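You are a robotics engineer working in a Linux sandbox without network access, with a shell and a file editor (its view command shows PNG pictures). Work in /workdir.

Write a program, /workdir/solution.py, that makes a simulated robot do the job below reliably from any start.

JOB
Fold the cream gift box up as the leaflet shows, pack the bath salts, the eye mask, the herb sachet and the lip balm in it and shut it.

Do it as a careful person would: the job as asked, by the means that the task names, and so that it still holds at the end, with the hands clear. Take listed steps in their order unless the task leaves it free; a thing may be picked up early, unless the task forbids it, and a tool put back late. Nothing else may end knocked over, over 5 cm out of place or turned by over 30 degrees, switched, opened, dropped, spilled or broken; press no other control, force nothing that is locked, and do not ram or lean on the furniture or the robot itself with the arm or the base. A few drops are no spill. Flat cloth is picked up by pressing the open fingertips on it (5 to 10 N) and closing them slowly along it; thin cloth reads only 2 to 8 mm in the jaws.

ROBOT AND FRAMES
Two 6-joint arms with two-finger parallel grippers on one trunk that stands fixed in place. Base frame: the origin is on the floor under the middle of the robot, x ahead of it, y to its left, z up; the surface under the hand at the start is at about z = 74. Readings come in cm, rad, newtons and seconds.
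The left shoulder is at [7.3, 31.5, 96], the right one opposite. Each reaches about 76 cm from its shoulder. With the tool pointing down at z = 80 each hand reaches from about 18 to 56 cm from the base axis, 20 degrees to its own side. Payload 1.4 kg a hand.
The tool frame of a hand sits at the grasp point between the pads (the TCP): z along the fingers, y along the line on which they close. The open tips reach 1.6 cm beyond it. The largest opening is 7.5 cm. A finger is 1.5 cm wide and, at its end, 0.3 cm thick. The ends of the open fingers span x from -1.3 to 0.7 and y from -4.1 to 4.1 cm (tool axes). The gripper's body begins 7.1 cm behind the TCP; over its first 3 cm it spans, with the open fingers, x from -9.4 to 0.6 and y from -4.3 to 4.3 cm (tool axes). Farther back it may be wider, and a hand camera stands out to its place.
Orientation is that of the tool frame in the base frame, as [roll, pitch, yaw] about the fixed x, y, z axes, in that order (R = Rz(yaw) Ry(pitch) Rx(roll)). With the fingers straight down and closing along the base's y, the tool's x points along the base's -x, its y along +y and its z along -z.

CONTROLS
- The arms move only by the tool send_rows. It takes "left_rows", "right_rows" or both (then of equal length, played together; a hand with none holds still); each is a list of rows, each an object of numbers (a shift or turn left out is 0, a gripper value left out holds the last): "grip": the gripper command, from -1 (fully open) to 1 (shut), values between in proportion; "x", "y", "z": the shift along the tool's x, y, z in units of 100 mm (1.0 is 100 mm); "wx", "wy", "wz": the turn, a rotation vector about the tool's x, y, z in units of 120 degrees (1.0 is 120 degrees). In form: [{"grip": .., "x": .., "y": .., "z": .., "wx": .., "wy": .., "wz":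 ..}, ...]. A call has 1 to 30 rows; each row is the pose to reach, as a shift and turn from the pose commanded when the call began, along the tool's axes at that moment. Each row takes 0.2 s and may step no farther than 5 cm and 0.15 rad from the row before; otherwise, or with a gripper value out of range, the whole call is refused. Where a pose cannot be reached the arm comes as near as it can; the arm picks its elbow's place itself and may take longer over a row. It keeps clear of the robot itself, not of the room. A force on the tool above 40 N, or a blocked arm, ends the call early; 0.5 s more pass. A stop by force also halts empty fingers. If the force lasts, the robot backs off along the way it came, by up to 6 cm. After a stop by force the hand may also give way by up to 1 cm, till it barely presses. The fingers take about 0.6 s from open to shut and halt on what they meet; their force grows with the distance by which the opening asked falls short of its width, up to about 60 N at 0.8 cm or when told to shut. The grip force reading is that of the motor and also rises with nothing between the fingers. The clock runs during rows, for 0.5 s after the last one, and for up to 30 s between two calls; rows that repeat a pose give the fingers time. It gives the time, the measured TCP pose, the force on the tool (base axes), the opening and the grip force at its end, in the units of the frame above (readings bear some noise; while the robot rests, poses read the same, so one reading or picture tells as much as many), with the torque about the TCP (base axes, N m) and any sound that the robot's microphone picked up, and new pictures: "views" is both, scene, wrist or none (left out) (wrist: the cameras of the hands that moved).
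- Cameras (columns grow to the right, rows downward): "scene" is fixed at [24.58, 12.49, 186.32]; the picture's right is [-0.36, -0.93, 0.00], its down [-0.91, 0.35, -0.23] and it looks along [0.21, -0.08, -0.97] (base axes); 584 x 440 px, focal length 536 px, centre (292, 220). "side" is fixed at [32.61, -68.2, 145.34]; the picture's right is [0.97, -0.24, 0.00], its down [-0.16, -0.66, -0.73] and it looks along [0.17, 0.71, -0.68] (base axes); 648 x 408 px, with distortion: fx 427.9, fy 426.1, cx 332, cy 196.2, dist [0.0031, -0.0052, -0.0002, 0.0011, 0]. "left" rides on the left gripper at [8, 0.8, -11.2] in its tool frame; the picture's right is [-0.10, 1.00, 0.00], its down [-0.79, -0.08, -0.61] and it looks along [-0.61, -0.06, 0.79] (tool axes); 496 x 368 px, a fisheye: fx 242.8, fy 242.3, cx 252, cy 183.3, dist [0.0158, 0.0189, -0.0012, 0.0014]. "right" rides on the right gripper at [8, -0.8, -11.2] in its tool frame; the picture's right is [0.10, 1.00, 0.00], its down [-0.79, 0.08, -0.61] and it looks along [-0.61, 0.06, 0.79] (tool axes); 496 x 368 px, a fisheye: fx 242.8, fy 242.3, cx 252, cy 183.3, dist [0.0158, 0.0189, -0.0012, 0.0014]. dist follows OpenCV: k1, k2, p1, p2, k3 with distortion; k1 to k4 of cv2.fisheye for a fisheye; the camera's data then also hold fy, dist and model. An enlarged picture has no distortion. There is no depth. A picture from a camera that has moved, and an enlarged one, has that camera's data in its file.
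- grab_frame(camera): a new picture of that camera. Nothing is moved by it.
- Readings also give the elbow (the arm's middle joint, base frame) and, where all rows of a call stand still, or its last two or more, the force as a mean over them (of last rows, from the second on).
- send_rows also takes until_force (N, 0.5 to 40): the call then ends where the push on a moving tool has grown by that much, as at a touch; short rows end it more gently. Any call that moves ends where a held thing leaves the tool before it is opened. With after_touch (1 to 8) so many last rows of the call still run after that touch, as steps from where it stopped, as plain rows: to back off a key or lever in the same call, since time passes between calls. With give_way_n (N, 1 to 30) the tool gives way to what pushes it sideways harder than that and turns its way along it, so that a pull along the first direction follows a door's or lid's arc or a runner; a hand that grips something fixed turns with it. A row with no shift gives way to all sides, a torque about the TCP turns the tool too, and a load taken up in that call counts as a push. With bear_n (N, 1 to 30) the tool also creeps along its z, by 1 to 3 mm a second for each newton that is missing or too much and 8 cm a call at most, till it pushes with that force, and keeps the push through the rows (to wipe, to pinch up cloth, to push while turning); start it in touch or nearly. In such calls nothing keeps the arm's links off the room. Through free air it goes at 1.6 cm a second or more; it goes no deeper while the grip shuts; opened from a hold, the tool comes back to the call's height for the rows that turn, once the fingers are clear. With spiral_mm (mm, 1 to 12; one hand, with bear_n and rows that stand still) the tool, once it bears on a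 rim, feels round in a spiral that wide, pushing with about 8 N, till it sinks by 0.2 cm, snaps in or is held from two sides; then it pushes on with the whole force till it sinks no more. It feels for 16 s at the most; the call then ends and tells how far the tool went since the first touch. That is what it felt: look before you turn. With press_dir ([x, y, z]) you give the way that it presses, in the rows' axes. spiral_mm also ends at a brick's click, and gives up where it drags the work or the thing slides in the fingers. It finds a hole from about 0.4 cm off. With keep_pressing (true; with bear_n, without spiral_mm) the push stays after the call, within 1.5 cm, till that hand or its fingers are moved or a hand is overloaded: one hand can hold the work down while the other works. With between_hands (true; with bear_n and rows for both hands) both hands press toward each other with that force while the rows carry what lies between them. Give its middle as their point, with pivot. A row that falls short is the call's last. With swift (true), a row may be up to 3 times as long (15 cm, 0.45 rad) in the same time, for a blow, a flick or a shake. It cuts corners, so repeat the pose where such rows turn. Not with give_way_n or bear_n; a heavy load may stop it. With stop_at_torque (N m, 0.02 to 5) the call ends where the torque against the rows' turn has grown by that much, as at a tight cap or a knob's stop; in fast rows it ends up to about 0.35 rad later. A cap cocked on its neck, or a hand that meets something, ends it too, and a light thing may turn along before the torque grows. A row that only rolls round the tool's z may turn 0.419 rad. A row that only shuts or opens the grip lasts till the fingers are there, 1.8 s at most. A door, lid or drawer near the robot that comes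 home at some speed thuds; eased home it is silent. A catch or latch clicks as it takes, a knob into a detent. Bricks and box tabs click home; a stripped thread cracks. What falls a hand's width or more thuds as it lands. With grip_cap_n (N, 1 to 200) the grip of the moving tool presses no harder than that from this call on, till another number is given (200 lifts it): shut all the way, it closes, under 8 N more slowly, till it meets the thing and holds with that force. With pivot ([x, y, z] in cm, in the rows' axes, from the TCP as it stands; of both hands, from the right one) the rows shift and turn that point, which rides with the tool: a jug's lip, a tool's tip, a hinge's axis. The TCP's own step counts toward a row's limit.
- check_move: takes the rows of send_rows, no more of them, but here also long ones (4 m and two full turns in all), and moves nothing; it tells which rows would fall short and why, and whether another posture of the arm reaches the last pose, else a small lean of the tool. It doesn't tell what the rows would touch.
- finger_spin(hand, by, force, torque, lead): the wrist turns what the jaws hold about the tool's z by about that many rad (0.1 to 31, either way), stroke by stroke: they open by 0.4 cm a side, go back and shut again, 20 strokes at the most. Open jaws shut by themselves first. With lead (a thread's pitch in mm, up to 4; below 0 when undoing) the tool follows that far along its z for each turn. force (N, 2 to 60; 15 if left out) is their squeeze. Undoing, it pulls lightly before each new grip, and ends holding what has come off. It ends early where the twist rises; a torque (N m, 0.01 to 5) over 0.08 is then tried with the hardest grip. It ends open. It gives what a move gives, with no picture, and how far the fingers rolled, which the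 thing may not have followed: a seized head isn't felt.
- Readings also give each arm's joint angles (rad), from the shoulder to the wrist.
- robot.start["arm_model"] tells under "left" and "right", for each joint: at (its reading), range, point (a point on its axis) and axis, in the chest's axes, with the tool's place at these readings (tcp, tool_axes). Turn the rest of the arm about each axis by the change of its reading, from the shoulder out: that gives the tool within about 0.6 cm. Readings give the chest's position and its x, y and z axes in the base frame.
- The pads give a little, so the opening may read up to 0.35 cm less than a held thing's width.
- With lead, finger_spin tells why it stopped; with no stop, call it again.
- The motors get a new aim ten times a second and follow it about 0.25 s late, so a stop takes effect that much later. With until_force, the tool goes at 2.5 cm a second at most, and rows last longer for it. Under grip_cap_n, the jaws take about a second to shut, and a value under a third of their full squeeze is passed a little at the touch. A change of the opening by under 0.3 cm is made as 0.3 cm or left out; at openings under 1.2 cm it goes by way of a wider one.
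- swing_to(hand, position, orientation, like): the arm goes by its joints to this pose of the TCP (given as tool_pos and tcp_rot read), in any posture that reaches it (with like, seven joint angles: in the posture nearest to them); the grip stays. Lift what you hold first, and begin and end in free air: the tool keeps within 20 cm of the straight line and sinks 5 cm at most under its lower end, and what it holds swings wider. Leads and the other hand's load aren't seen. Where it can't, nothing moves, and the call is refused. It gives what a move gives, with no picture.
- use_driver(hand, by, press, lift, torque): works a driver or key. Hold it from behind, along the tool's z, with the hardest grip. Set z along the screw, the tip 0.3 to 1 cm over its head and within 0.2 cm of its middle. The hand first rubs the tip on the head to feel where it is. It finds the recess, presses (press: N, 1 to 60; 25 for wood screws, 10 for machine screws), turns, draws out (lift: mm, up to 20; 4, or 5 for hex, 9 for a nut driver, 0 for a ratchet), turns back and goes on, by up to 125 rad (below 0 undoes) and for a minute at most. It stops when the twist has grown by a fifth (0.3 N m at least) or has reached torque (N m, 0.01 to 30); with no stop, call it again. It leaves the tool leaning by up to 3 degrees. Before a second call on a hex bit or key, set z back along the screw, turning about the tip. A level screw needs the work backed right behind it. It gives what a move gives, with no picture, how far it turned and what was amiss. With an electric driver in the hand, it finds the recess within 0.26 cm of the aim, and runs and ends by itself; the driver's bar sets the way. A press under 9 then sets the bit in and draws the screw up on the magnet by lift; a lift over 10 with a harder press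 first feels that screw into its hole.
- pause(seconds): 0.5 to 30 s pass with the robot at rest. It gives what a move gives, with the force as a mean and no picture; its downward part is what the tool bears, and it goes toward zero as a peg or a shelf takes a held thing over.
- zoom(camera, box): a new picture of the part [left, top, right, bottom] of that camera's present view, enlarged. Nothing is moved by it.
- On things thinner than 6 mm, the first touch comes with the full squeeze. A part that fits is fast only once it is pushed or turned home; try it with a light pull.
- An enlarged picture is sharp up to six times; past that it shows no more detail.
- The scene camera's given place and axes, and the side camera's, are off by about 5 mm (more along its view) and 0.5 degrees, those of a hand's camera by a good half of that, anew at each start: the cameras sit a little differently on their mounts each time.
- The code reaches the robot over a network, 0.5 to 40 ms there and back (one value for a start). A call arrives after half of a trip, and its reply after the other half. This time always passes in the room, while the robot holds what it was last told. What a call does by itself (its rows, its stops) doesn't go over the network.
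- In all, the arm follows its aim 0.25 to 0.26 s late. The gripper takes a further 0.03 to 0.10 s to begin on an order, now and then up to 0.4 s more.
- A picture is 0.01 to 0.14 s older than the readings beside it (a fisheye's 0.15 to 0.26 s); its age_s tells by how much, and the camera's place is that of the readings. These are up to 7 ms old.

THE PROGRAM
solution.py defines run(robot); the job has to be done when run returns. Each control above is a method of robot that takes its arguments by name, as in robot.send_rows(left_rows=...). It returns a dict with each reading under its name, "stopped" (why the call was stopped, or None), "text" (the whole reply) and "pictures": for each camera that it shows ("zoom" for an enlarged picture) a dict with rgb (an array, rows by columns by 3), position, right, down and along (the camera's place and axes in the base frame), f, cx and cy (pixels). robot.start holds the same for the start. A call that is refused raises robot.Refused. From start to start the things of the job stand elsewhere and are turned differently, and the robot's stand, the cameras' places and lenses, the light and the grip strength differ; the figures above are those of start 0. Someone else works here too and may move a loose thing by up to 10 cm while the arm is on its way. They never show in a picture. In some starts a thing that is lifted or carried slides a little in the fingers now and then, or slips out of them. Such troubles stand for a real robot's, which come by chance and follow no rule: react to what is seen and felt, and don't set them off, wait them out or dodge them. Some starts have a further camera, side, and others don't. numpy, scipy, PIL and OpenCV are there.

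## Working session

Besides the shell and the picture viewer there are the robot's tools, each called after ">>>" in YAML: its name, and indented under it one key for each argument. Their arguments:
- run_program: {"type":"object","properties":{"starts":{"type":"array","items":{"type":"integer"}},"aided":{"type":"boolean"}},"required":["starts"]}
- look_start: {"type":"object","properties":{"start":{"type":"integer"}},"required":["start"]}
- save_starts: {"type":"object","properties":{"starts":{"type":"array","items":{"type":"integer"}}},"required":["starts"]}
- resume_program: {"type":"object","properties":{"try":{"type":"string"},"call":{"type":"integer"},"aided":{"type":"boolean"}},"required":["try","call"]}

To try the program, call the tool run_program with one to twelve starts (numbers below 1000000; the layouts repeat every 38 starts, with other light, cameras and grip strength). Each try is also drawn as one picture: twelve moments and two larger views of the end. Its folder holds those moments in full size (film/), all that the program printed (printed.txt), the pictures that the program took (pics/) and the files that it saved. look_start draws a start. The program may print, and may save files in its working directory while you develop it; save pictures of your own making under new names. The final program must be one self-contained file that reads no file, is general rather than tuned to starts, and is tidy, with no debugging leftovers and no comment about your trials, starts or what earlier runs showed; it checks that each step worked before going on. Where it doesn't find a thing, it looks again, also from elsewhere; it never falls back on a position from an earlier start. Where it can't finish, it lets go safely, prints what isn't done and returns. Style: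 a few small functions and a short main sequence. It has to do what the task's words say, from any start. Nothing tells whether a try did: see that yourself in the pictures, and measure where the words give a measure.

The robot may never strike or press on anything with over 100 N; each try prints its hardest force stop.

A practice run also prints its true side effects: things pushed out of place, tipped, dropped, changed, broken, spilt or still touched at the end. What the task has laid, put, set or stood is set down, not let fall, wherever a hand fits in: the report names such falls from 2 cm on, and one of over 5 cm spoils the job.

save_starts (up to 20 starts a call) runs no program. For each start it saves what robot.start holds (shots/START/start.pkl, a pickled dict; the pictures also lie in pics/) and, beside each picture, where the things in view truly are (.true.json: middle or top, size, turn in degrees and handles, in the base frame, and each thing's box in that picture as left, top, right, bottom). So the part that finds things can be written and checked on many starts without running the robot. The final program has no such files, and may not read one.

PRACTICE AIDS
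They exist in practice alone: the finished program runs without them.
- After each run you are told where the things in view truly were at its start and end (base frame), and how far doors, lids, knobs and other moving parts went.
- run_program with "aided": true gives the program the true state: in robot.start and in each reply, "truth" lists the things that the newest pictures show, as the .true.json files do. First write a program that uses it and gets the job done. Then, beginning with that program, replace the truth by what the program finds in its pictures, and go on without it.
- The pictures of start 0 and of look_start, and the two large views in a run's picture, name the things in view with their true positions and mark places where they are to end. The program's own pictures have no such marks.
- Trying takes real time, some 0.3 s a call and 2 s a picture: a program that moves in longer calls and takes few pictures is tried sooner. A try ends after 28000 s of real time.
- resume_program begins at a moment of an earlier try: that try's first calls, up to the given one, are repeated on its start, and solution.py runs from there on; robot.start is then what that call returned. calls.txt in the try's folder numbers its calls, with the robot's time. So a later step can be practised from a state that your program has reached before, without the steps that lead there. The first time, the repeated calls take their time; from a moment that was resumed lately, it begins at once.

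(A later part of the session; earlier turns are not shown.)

```bash
cd /workdir && wc -l src/*.py tools/*.py && cat src/fold.py
```

```text
  149 src/arm.py
   67 src/body.py
   27 src/cam.py
  107 src/dev.py
   13 src/e40.py
   18 src/e41.py
   20 src/e42.py
   17 src/e43.py
    1 src/edges.py
  217 src/est.py
  329 src/fold.py
  155 src/kin.py
    7 src/m1.py
   52 src/model.py
  120 src/place.py
  249 src/plan.py
    8 tools/dr.py
    8 tools/dry.py
   22 tools/fake.py
   13 tools/layouts.py
   15 tools/lib.py
   14 tools/log.py
   10 tools/mk.py
   15 tools/mont.py
   10 tools/rect.py
   23 tools/scan.py
    9 tools/sub.py
   14 tools/t1.py
   12 tools/t10.py
   68 tools/t2.py
   16 tools/t3.py
   26 tools/t4.py
   14 tools/t5.py
   26 tools/t6.py
   21 tools/t7.py
   21 tools/t8.py
    8 tools/t9.py
   11 tools/why.py
 1932 total


# ---------------------------------------------------------------- folding by pushing

Flap = namedtuple("Flap", "shares out end spots force first")
FLAPS = {   # how a bend is shared among its creases, the way out, its free end, places along that, the grip on it (N), the first lift
    "side+": Flap({"side+": 1.0}, np.array([1, 0, 0]), 13.5, (-3, 0, 3), 11.0, 22),
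    "side-": Flap({"side-": 1.0}, np.array([-1, 0, 0]), 13.5, (-3, 0, 3), 11.0, 22),
    "front": Flap({"front": 0.62, "top": 0.2, "inner": 0.18}, np.array([0, -1, 0]), 18.08, (0,), 5.0, 36),
    "back": Flap({"back": 0.53, "lid": 0.39, "flap": 0.08}, np.array([0, 1, 0]), 31.62, (-3, 0, 3), 4.0, 36),
}
FOR_WALLS, FOR_WINGS, FOR_LID = (37, -12, 175), (39, -12, 130), (38, -10, 170)     # where the box is best placed
OVERHANG_FROM = 27  # with the table's edge so far off, the near side can stick out over it
TAPER = 14.0        # degrees between a finger's back and the tool's axis
OVERBEND = 140      # a little past the most that a crease bends; only so it stays near a right angle
CREEP = 4.0         # seconds for which a bend is held


def stages(*stops, by):
    """Evenly spaced rows of numbers through the stops; the first column changes by at most `by`."""
    rows = [np.array(stops[0], float)]
    for a, b in zip(stops, stops[1:]):
        rows += list(np.linspace(a, b, int(abs(b[0] - a[0]) / by) + 2)[1:])
    return rows


def crease_moment(angle, rest):
    """N cm that a crease takes at an angle, coming from the one at which it rests."""
    return 0.55 * np.clip(angle - rest, 0, 0.36 * angle + 6.4)


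def flap_step(flap, option, now, angles, roll, depth, squeeze=0.0):
    """Shut fingers, rolled inward, with their back on a flap's free end and their tips `depth` past it."""
    spot, camera, pitch = option
    along, last = cross(flap.out, UP), list(flap.shares)[-1]
    panel = folded(angles)[last]
    axes = panel[:3, :3] @ np.column_stack([along, flap.out, UP])
    R = turn(along, roll) @ turn(flap.out, pitch) @ frame(-UP, camera * along)
    down = turn(along, roll + TAPER) @ -UP
    past = down if down @ axes[:, 2] < 0 else -axes[:, 1]
    tip = carry(panel, flap.end * flap.out + spot * along) + depth * past + 0.2 * turn(along, roll) @ flap.out
    return Step(rigid(R, tip), 0.0, angles, axes, crease_moment(angles[last], now[last]) / 4.0, squeeze)


def bend(flap, angles):
    return sum(angles[name] for name in flap.shares)


def bent(flap, now, total):
    """A flap's angles when it is bent on from the present ones to that total."""
    return {name: now[name] + share * (total - bend(flap, now)) for name, share in flap.shares.items()}


def end_height(flap, angles):
    return carry(folded(angles)[list(flap.shares)[-1]], flap.end * flap.out)[2]


def prise_steps(flap, option, now):
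    """A flap that lies flat rises by friction on its edge, so long as the finger's back overhangs it."""
    rows = stages((bend(flap, now), bend(flap, now)), (flap.first, flap.first - 5), by=flap.first / 6.9)
    return [flap_step(flap, option, now, bent(flap, now, a), roll, 0, flap.force) for a, roll in rows]


def side_steps(flap, option, now, depth):
    start = bend(flap, now)
    rows = stages((start, -10, depth, 8.0), (max(45, start + 5), -10, depth, 6.0), by=7)[:-1]
    rows += stages(rows.pop(), (75, 0, max(depth, 0.9), 2.0), (90, 0, 1.3, 0.0), (OVERBEND, 0, 1.3, 0.0), by=15)
    steps = [flap_step(flap, option, now, bent(flap, now, a), *more) for a, *more in rows]
    return steps + [steps[-1]._replace(load=steps[-1].load + 2)]


def roll_steps(flap, option, now, depth):
    """The front wall is pushed up and its inner wall over; the jaws open astride the ridge and shut on both."""
    names = list(flap.shares)
    stops = [(a, 92 * min(a / 140, 1), roll, squeeze) for a, roll, squeeze in ((60, -12, 2.0), (100, -25, 0), (140, -25, 0), (182, -25, 0), (272, 2, 0))
             if a > bend(flap, now) + 15]
    steps = []
    for a, front, roll, squeeze in stages((bend(flap, now), now["front"], stops[0][2] if depth > 1 else 0, 2 * stops[0][3]), *stops, by=19):
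        step = flap_step(flap, option, now, dict(zip(names, (front, (a - front) / 2, (a - front) / 2))), roll, np.interp(a, (60, 100), (depth, 1.3)), squeeze)
        closing = turn(cross(flap.out, UP), roll) @ flap.out
        width = np.interp(a, (130, 165), (0, 4.9)) if a < 181 else max((step.pose[1, 3] + 7.9) / -closing[1], 0.6)
        step = step._replace(pose=shifted(step.pose, closing * width / 2), width=width)
        if a > 181:
            step = step._replace(axes=np.diag([1.0, -1, -1]), load=step.load * np.cos(np.radians(a - 182)) + 2, squeeze=4.0)
        steps.append(step)
    return steps


def behind_lid(option, back, lid, roll, up, load=0.0):
    """Shut fingers with their tips on the lid's outer face, `up` cm from the back wall."""
    spot, camera, pitch = option
    angles, along = {"back": back, "lid": lid}, np.array([1.0, 0, 0])
    panel = folded(angles)["lid"]
    R = turn(along, roll) @ turn([0, 1, 0], pitch) @ frame(-UP, camera * along)
    return Step(rigid(R, carry(panel, [spot, 12.81 + up, -0.25])), 0.0, angles, panel[:3, :3], load)


def lid_steps(flap, option, now, depth):
    """The lid is lifted by its far end; then the fingers slide down behind it and push the back wall upright."""
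    start = bend(flap, now)
    stops = [(start, 0 if depth < 1 else -15, 3.0)] + [stop for stop in ((45, -20, 1.5), (100, -25, 0.0)) if stop[0] > start + 5]
    steps = [flap_step(flap, option, now, bent(flap, now, a), roll, depth, squeeze)._replace(load=1.5)
             for a, roll, squeeze in stages(*stops, by=12)]
    return steps + [behind_lid(option, *row) for row in stages((57, 38, -28, 14, 2), (72, 35, -38, 6, 3), (92, 30, -42, 2.5, 6), by=6)]


def flap_options(flap):
    return [((pitch / 25) ** 2 + abs(spot) / 40, (spot, camera, pitch))
            for spot, camera, pitch in product(flap.spots, (1, -1), (0, -12, 12, -24, 24, -33, 33))]


def engage(work, arm, step):
    """Brings the fingertips to a flap's end, by way of the table if they belong on it. Returns how far off they read."""
    out = work.turned(unit(cross(UP, step.axes[:, 0])))
    travel(work, arm, shifted(work.belief.box @ step.pose, 1.2 * out + 1.2 * UP), 0)
    work.aim(arm)
    start, down = work.belief.box @ step.pose, np.zeros(3)
    if step.pose[2, 3] > 0.3 or work.on_table(step.pose[:3, 3]) < 0:
        arm.move(shifted(start, 1.0 * out), pace=0.5)
        arm.settle(0.2)
    else:
        down = -4 * UP
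        arm.move(shifted(start, 0.9 * out - 0.2 * UP), pace=0.3, push=down / 2)
        start[2, 3] = arm.pose[2, 3]
    if step.squeeze > 5:
        arm.move(start, pace=0.25, push=-5 * out + down)
        arm.follow([arm.wanted] * 4, push=-step.squeeze * out + down)
    work.note(arm, step, arm.pose[:3, 3] - (work.belief.box @ step.pose)[:3, 3])
    return np.clip(arm.pose[:3, 3] - (work.belief.box @ step.pose)[:3, 3], -0.7, 0.7) * (step.squeeze > 5)


def prise(work, arm, steps):
    if sweep(work, arm, steps[1:], engage(work, arm, steps[0])):
        work.robot.pause(seconds=CREEP)
    arm.shift(2.0 * work.turned(unit(cross(UP, steps[0].axes[:, 0]))), pace=0.5)


def push_over(work, arm, steps, back):
    """Pushes a flap along the steps, holds it there, and goes back with it till it has sprung back."""
    offset = engage(work, arm, steps[0])
    if sweep(work, arm, steps[1:], offset):
        work.robot.pause(seconds=CREEP)
        arm.move(*[shifted(work.belief.box @ step.pose, offset) for step in back], pace=1.2)
    arm.shift(1.5 * UP)


def raise_side(work, arm, steps):
    back = [step for step in steps[::-1] if sum(step.angles.values()) > 60]
    push_over(work, arm, steps, back + [back[-1]._replace(pose=shifted(back[-1].pose, -back[-1].axes[:, 2]))])


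def raise_back(work, arm, steps):
    push_over(work, arm, steps, [steps[-1]._replace(pose=shifted(steps[-1].pose, [0, 10, 2]))])


def roll_over(work, arm, steps):
    sweep(work, arm, steps[1:], engage(work, arm, steps[0]))
    arm.follow([arm.wanted] * 3, push=work.turned([0, 3, -8]), width=0, hold=3)
    work.note(arm, steps[-1], np.zeros(3))
    arm.follow([arm.wanted] * 3, width=3.0, hold=1)
    arm.shift(4.5 * UP)


def fold_flap(work, name, make_steps, perform, done, may_prise=True):
    """Folds a flap up from the table, with the other hand pressing the floor down."""
    flap, failed = FLAPS[name], []
    spots = [(cross([*spot, 0], flap.out)[2] ** 2 / 8 + (spot @ flap.out[:2] - 2) ** 2 / 60, spot) for spot in FLOOR]

    def gap(option):
        """The room under the flap's end; a fingertip can't stand on the table close to its edge."""
        height, behind = end_height(flap, work.belief.angles), work.on_table(flap.end * flap.out + option[0] * cross(flap.out, UP))
        return 1.3 if behind < -2.0 else min(height, 1.3) if behind > 2.0 or height > 0.8 else -1.0

    @lru_cache(None)
    def keys(option, room):
        now = work.belief.angles
        steps = make_steps(flap, option, now if room > 0.3 else bent(flap, now, 10), max(room, 0.8))
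        start = steps[0] if room > 0.3 else prise_steps(flap, option, now)[0]
        lifted = [] if room > 0.3 else prise_steps(flap, option, now)[-1:]
        return steps[::-4] + [start, start._replace(pose=shifted(start.pose, 1.2 * (flap.out + UP)))] + lifted

    def plan():
        options = [(cost + failed.count(option), option) for cost, option in flap_options(flap) if gap(option) > (-1 if may_prise else 0.3)]
        return share_out(work, options, lambda option: keys(option, gap(option)), flap.shares, spots)

    for attempt in range(7):
        before = bend(flap, work.belief.angles)
        if done(work.belief.angles):
            return
        keys.cache_clear()
        arm, option, pin = with_room(work, FOR_WALLS, plan)
        pin_down(work, work.other(arm), pin)
        brace(work, 0.5 * flap.force * flap.out)
        if gap(option) > 0.3:
            perform(work, arm, make_steps(flap, option, work.belief.angles, gap(option)))
        else:
            prise(work, arm, prise_steps(flap, option, work.belief.angles))
        work.look(arm)
        if bend(flap, work.belief.angles) < before + 3:
            failed.append(option)
    raise Trouble(f"the {name} doesn't stay up")


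# ---------------------------------------------------------------- folding by gripping and turning

def grip_step(name, angles, middle, approach, camera, width=0.0):
    """Jaws on a panel's two faces: they come along `approach` and are centred on a point of the blank."""
    R = frame(approach, camera * cross(UP, approach))
    return Step(folded(angles)[name] @ rigid(R, np.array([*middle, CARD / 2]) + R @ [0.9, 0, 1.3]), width, angles)


def drawn_back(step):
    return step._replace(pose=step.pose @ rigid(np.eye(3), -3.8 * UP), width=max(step.width, 2.5))


def twist_steps(name, now, middle, approach, camera, early, *stops):
    """Open jaws come over the panel, turned `early` degrees ahead of it, shut, take it through the stops and leave it."""
    start = {key: now[key] for key in stops[-1]}
    over = grip_step(name, start, middle, approach, camera, 3.0 + early / 10)
    ahead = grip_step(name, {**start, name: start[name] + early}, middle, approach, camera)
    pad = rigid(np.eye(3), [-0.9, 0, -1.3])
    over = over._replace(pose=rigid(ahead.pose[:3, :3], (over.pose @ pad)[:3, 3]) @ inverse(pad))
    rows = stages(*[[stop[name], *(stop[key] for key in start)] for stop in (ahead.angles, *stops)], by=7)
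    steps = [grip_step(name, dict(zip(start, row[1:])), middle, approach, camera) for row in rows]
    return [drawn_back(over), over, *steps, drawn_back(steps[-1])]


def rest_after(angle):
    return 0.64 * (min(angle, 135) - 10)


def twist(work, arm, name, steps):
    """Plays such steps, and waits where the panel is bent most."""
    travel(work, arm, work.belief.box @ steps[0].pose, steps[0].width)
    work.aim(arm)
    poses, most = [work.belief.box @ step.pose for step in steps], int(np.argmax([step.angles[name] for step in steps]))
    arm.move(poses[0])
    arm.settle(0.2)
    arm.move(poses[1], pace=1.2)
    arm.move(poses[2], pace=0.5, width=(steps[1].width, 0), hold=3)
    work.note(arm, steps[2], np.zeros(3))
    arm.move(*poses[3:most + 1], pace=2.0)
    work.note(arm, steps[most], np.zeros(3))
    work.robot.pause(seconds=CREEP)
    work.note(arm, steps[most], np.zeros(3))
    arm.move(*poses[most + 1:-1], pace=2.0)
    arm.grip(steps[-1].width, hold=1)
    arm.move(poses[-1], pace=1.5)


def fold_by_twist(work, name, options, make_steps, touching, spots, liked, enough):
    @lru_cache(None)
    def keys(option):
        steps = make_steps(work.belief.angles, *option)
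        most = int(np.argmax([step.angles[name] for step in steps]))
        return [steps[k] for k in (most, 0, 1, (most + 2) // 2, -1)]

    for attempt in range(4):
        if work.belief.angles[name] > enough:
            return
        keys.cache_clear()
        arm, option, pin = with_room(work, liked, lambda: share_out(work, options, keys, touching, spots))
        pin_down(work, work.other(arm), pin)
        steps = make_steps(work.belief.angles, *option)
        twist(work, arm, name, steps)
        if steps[0].base != "floor":
            let_go(work)
        work.look(arm)
    raise Trouble(f"the {name} doesn't stay in")


def fold_ear(work, name):
    side, (s, e) = PANELS[name][0], np.sign(PANELS[name][3][0])

    def make_steps(now, camera, early, slant, end):
        return twist_steps(name, now, (s * 12.0, e * 11.1), turn(UP, slant) @ [-s, 0, 0], camera, early,
                           {side: 87, name: now[name] + early + 10}, {side: 87, name: end}, {side: 84, name: rest_after(end) + 4})

    options = [((early / 35) ** 2 + (slant / 20) ** 2 + (OVERBEND + 5 - end) / 8, (camera, early, slant, end)) for camera, early, slant, end
               in product((1, -1), (0, 15, 30, 42), (0, -10, 10, -20, 20), (OVERBEND + 5, OVERBEND - 5, 115))]
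    spots = [(0.0, spot) for spot in [*product((-4, 0, 4), (-4, 4)), (0, 0), *product((-4, 0, 4), (-15.5, 17, 23))]]
    fold_by_twist(work, name, options, make_steps, (name, side), spots, FOR_WALLS, 62)


def fold_wing(work, name):
    s = np.sign(PANELS[name][2][0])

    def make_steps(now, early, slant, lid, end):
        held = {"back": now["back"] + lid / 2, "lid": now["lid"] + lid / 2}
        return twist_steps(name, now, (s * 11.6, 24.6), turn(UP, -s * slant) @ [0, -1, 0], -s, early,
                           {**held, name: end}, {"back": now["back"], "lid": now["lid"], name: rest_after(end) + 4})

    options = [((early / 35) ** 2 + (slant / 30) ** 2 + (lid / 40) ** 2 + (OVERBEND + 5 - end) / 5, (early, slant, lid, end))
               for early, slant, lid, end in product((0, 15, 30, 42), (0, 12, 24), (0, -15, 15), (OVERBEND + 5, OVERBEND - 3))]
    fold_by_twist(work, name, options, make_steps, (name, "lid", "flap"), [(0.0, spot) for spot in FLOOR], FOR_WINGS, 76)


def fold_tuck(work):
    def make_steps(now, camera, early, spot, slant, end):
        return twist_steps("flap", now, (spot, 30.4), turn(UP, slant) @ [0, -1, 0], camera, early,
                           {"back": 12, "lid": 6, "flap": end}, {"back": 30, "lid": 14, "flap": rest_after(end) + 4})

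    options = [((early / 35) ** 2 + (slant / 30) ** 2 + abs(spot) / 20 + (OVERBEND - end) / 15, (camera, early, spot, slant, end))
               for camera, early, spot, slant, end in product((1, -1), (0, 25), (0, -3, 3), (0, -15, 15, -30, 30), (OVERBEND, 125, 110))]
    fold_by_twist(work, "flap", options, make_steps, ("flap", "lid"), [(0.0, spot) for spot in FLOOR], FOR_LID, 58)


def tip_floor(work, near, far):
    """Starts the near side's crease: one hand presses that side down, the other lifts the floor by the far one."""
    s = PANELS[far][2][0]

    def make_steps(now, spot, slant, camera, end):
        hold = grip_step(far, {far: now[far]}, (s * 11.8, spot), turn(UP, slant) @ [-s, 0, 0], camera)
        steps = [hold._replace(pose=inverse(folded({near: a})[near]) @ hold.pose, angles={near: a}, base=near)
                 for a, in stages((now[near] / 2,), (end,), (8,), by=5)]
        return [drawn_back(steps[0]._replace(width=3.5)), steps[0]._replace(width=3.5), *steps, drawn_back(steps[-1])]

    options = [(abs(spot) / 10 + (slant / 30) ** 2 + (42 - end) / 10, (spot, slant, camera, end))
               for spot, slant, camera, end in product((0, -3, 3), (0, -15, 15, -30, 30), (1, -1), (42, 33))]
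    spots = [(abs(y) / 10, (-s * 10.6, y)) for y in (-5, -2.5, 0, 2.5, 5)]
    fold_by_twist(work, near, options, make_steps, (near, far), spots, FOR_WALLS, 10)


def fold_sides(work):
    far, near = ("side-", "side+") if work.turned([1, 0, 0])[0] < 0 else ("side+", "side-")
    fold_flap(work, far, side_steps, raise_side, lambda now: now[far] > 72)
    if work.edge < OVERHANG_FROM:
        tip_floor(work, near, far)
    fold_flap(work, near, side_steps, raise_side, lambda now: now[near] > 72, may_prise=False)
```

```bash
cd /workdir && cat src/plan.py
```

```text
# ---------------------------------------------------------------- choosing postures and ways

Step = namedtuple("Step", "pose width angles axes load squeeze base", defaults=(np.eye(3), 0.0, 0.0, "floor"))
Step.__doc__ = """A hand's pose in the box frame, its opening, the creases' angles by then, the pushed panel's axes (along
its crease, out from it, into it), the force that it should take, one to keep up towards the crease, and the panel
that lies on the table."""

PIN_FORCE = 24.0
ELBOW_RESERVE = np.array([0, 0, 0.18, 0, 0, 0])
FLOOR = list(product((-5.5, -3, 0, 3, 5.5), (-5, -2.5, 0, 2.5, 5)))
LEGS = {(6, 0): 0.0, (2, 0): 0.1, (0, 0): 0.2, (12, 0): 0.2, (0, 8): 0.2}    # a way's ends: cm up, cm back along the tool, and the cost
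DETOURS = np.array([[0, -1, 0.3, 0.5, 0, 0], [0, 1, -1.6, 0.6, 0, 0], [0, 0, 0, 0, 0, 3]])    # joints' turns: up, outward, round


class Work:
    """The robot and what it knows of its workplace."""

    def __init__(self, robot):
        self.robot, self.belief = robot, Belief()
        self.arms = [Arm(robot, hand, self.belief) for hand in SIDE]
        self.things, self.edge, self.holder, self.caution = np.zeros((0, 4)), 0.0, None, 0.0

    def other(self, arm):
        return self.arms[arm is self.arms[0]]

    def panels(self, angles, base="floor"):
        maps = folded({**self.belief.angles, **angles})
        return self.belief.box @ inverse(maps[base]) @ np.array(list(maps.values()))

    def turned(self, vector):
        return self.belief.box[:3, :3] @ vector

    def view(self, arm):
        """A picture from a hand's camera; the joints' offsets differ a little from posture to posture."""
        self.belief.doubt(arm.hand, 0.004)
        return View(self.belief, self.robot.grab_frame(camera=arm.hand)["pictures"][arm.hand], arm, self.blockers())

    def blockers(self):
        return np.vstack([arm_balls(arm.hand, arm.q + self.belief[arm.hand], arm.width) for arm in self.arms])

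    def aim(self, arm):
        """Corrects where a hand is taken to be, by a picture from where it stands."""
        return fit_box(self.view(arm))

    def on_table(self, point):
        """How far behind the table's edge a point of the box frame lies."""
        return carry(self.belief.box, point)[0] - self.edge


def bulk(arm):
    """The room that an arm takes up; the robot also keeps the other one clear of where it is aimed."""
    return np.vstack([arm_balls(arm.hand, q, arm.width) for q in (arm.wanted + arm.belief[arm.hand], joints_for(arm.hand, arm.aim))])


def awkward(work, hand, q, width, panels, touching=(), others=(), push=None, budget=np.inf):
    """What speaks against a posture (infinite if it can't be taken or is over budget), and the room that it takes up."""
    read = q - work.belief[hand]
    aim = read if push is None else read + push @ jacobian(hand, q)[:3] * (1 + FLEX) / STIFFNESS
    margin = np.min([read - JOINT_LOW - ELBOW_RESERVE, JOINT_HIGH - read, aim - JOINT_LOW, JOINT_HIGH - aim + 0.03]
                    / np.array([1, 1, 1.7, 1, 1, 0.8]))
    cost = penalty(margin, 0.04, 0.25)
    if margin < 0.01 or cost > budget:
        return np.inf, None
    balls = arm_balls(hand, q, width)
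    room = np.vstack([balls, arm_balls(hand, aim, width)])
    gap = min([gaps_to_ledge(room, 1, TRUNK_FRONT, TRUNK_TOP).min() - 0.5] + [gap_between(room, other) for other in others])
    cost += penalty(gap - work.caution, 1.0, 3.5) + penalty(gap_between(balls, work.things), 0.7, 2.5)
    if cost > budget:
        return np.inf, None
    gaps, table = gaps_to_panels(balls, panels), gaps_to_ledge(balls, -1, work.edge, TABLE)
    gaps[np.resize([name in touching for name in PANELS], len(gaps)), :2 * len(FINGER)] += 1.4
    table[:2 * len(FINGER)] += 1.0
    return cost + penalty(min(gaps.min(), table.min()), 0.3, 1.3), room


def stroke_cost(work, arm, steps, touching, others=()):
    """The same for a whole stroke, judged by some of its steps."""
    total, room, postures = 0.0, [], []
    for step in steps:
        postures.append(joints_for(arm.hand, work.belief.box @ step.pose))
        if np.any((postures[-1] < JOINT_LOW) | (postures[-1] > JOINT_HIGH)):
            return np.inf, None
    for step, q in zip(steps, postures):
        push = work.turned(step.axes @ [0, -step.squeeze, step.load]) if step.load else None
        cost, balls = awkward(work, arm.hand, q, step.width, work.panels(step.angles, step.base), touching, others, push)
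        if cost > UNFIT:
            return np.inf, None
        total, room = max(total, cost) + 0.2 * min(total, cost), room + [balls]
    return total, room


def choose_pin(work, arm, spots, steps, others):
    """Where and how a hand best presses the card down, out of the way of a stroke. spots: (cost, (x, y))"""
    panels, side = np.vstack([work.panels(step.angles, step.base) for step in steps]), SIDE[arm.hand]
    options = [(cost + (tilt / 50) ** 2 + abs(camera) / 900, (spot, side * way, tilt, side * way + camera))
               for cost, spot in spots if work.on_table([*spot, 0]) > 2
               for way, tilt, camera in product(range(60, 181, 24), (12, 22, 31, 40), (0, -45, 45, -90, 90, 180))]
    if arm is work.holder:
        here = carry(inverse(work.belief.box), arm.goal[:3, 3])[:2]
        options += [(cost - 1.0, "stay") for cost, spot in spots if np.linalg.norm(here - spot) < 1.5]

    def pose(option):
        return arm.goal if option == "stay" else rigid(lean(*option[1:]), carry(work.belief.box, [*option[0], CARD]))

    best, cost = cheapest(options, lambda option, budget: awkward(work, arm.hand, joints_for(arm.hand, pose(option)), 0, panels,
                                                                  (), others, -PIN_FORCE * UP, min(budget, UNFIT))[0])
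    return None if best in (None, "stay") else inverse(work.belief.box) @ pose(best), cost


def share_out(work, options, keys, touching, spots):
    """The cost, the arm that works, its option and the other one's pin. keys(option) gives telling steps of the work."""
    best = (np.inf, None, None, None)
    for arm in work.arms:
        left = list(options)
        for _ in range(3):
            option, cost = cheapest(left, lambda option, _: stroke_cost(work, arm, keys(option), touching)[0])
            if cost >= best[0]:
                break
            steps, left = keys(option), [pair for pair in left if pair[1] != option]
            pin, more = choose_pin(work, work.other(arm), spots, steps, stroke_cost(work, arm, steps, touching)[1])
            best = min(best, (cost + more, arm, option, pin), key=lambda plan: plan[0])
            if more < 1.5:
                break
    return best


def way(arm, pose, leave, arrive, *detour):
    """Joint readings that lead to a pose: straight out, across with a detour, straight in."""
    def off(end, up, back):
        return shifted(end, up * UP - back * end[:3, 2])

    first, bulge = arm.line(off(arm.goal, *leave), pace=2.0), detour @ DETOURS
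    last = [arm.joints(off(pose, *row)) for row in np.linspace(arrive, (0, 0), sum(arrive) // 2 + 1)]
    turns = np.abs(last[0] - first[-1]) + 2 * np.abs(bulge)
    part = np.linspace(0, 1, int((turns / [0.075, 0.075, 0.1, 0.1, 0.12, 0.13]).max()) + 2)[1:-1, None]
    return first + list(first[-1] + part * (last[0] - first[-1]) + np.sin(np.pi * part) * bulge) + last


def travel(work, arm, pose, width=None, may_ask=True):
    """Takes a hand through free air to a pose; the other arm may be asked to make way."""
    panels, others = work.panels({}), [bulk(work.other(arm))]
    widths = (arm.width, arm.width if width is None else width)
    ends = np.array([arm.goal[:3, 3], pose[:3, 3]])

    def cost_at(q, opening):
        at_end = np.linalg.norm(ends - arm.true_pose(q)[:3, 3], axis=1).min() < 2.5
        return awkward(work, arm.hand, q + work.belief[arm.hand], opening, panels, PANELS if at_end else (), others)[0]

    def cost(option, budget):
        path, highest = way(arm, pose, *option), 0.0
        for k in sorted(range(len(path)), key=lambda k: k % 4):
            highest = max(highest, cost_at(path[k], np.interp(k, (0, len(path)), widths)) - anyway)
            if highest >= min(budget, UNFIT):
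                return np.inf
        return highest

    anyway = min(max(map(cost_at, (arm.wanted, arm.joints(pose)), widths)), 1000)
    options = product(LEGS, LEGS, (0, 0.15, 0.3, 0.5), (0, 0.25, -0.25), (0, 0.3, -0.3))
    best, _ = cheapest([(LEGS[option[0]] + LEGS[option[1]] + 1.5 * np.abs(option[2:]).sum(), option) for option in options], cost)
    if best:
        arm.follow(way(arm, pose, *best), width=widths if abs(widths[1] - widths[0]) > 0.3 else None)
    elif may_ask and not work.holder:
        park(work, work.other(arm), False)
        travel(work, arm, pose, width, False)
    else:
        raise Trouble(f"the {arm.hand} arm finds no clear way")


def park(work, arm, may_ask=True):
    pose = rigid(lean(0, 0, SIDE[arm.hand] * 140), [25, SIDE[arm.hand] * 43, 94])
    if apart(arm.goal, pose)[0] > 3:
        travel(work, arm, pose, None, may_ask)


def let_go(work):
    """Takes the hand that presses the card down off it."""
    arm, work.holder = work.holder, None
    if arm:
        arm.follow([arm.wanted] * 4)
        arm.shift(1.5 * UP)


def pin_down(work, arm, pin):
    """Presses the card down with shut fingers; with no pin given, the hand stays on the present one."""
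    if pin is None:
        return
    let_go(work)
    park(work, work.other(arm))
    pose = work.belief.box @ pin
    travel(work, arm, shifted(pose, 1.2 * UP), 0)
    arm.move(pose, pace=0.5)
    arm.press(-0.7 * PIN_FORCE * UP)
    arm.follow([arm.wanted] * 3, push=arm.push * np.clip(PIN_FORCE / max(arm.force[2], 1), 1.0, 1.6))
    work.holder = arm


def brace(work, force):
    """The pressing hand also pushes that way (box frame), against what is to come."""
    arm = work.holder
    arm.follow([arm.wanted] * 2, push=work.turned(force) + arm.push[2] * UP)


def sweep(work, arm, steps, offset=0.0, most=15.0):
    """Pushes a panel through the steps, adding force for as long as the fingertips lag. Tells whether they stayed on it."""
    extra, width = np.zeros(3), arm.width
    for step in steps:
        axes = work.turned(step.axes)
        for _ in range(2):
            force = extra + axes @ [0, -step.squeeze, step.load]
            arm.move(shifted(work.belief.box @ step.pose, offset), push=force / max(1.0, np.linalg.norm(force) / most),
                     pace=np.interp(step.squeeze, (3, 6, 10), (0.6, 0.3, 0.15)),
                     width=None if abs(step.width - width) < 0.3 else (width, step.width))
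            width, (_, out, into) = step.width, arm.lack @ axes
            work.note(arm, step, force @ axes)
            if step.squeeze > 3.5 and out > 1.3:
                return False
            lag = axes @ [0, 0 if step.squeeze else out, max(into, 0)]
            more = 0.6 * arm.force_for(lag)
            extra = 0.75 * extra + more / max(1.0, np.linalg.norm(more) / 3)
            if np.linalg.norm(lag) < 0.9:
                break
    return True


def withdraw(work):
    """Both hands let go, draw back and go to their parking places."""
    work.holder = None
    for arm in work.arms:
        with suppress(Trouble):
            arm.follow([arm.q] * 3, width=2.5 if 0.1 < arm.width < 2.2 else None)
            if arm.goal[2, 3] < TABLE + 12:
                arm.move(arm.goal @ rigid(np.eye(3), -3 * UP), pace=1.0)
    for arm in work.arms + work.arms[:1]:
        with suppress(Trouble):
            park(work, arm, False)


def persist(work, job):
    """Does a job; after a mishap the hands withdraw, and it is taken up again with a fresh look and more room."""
    for work.caution in (0.0, 0.5, 1.0):
        try:
            return job(work)
        except Trouble as trouble:
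            print("Taking it up again:", trouble)
            withdraw(work)
            work.look()
    job(work)
```

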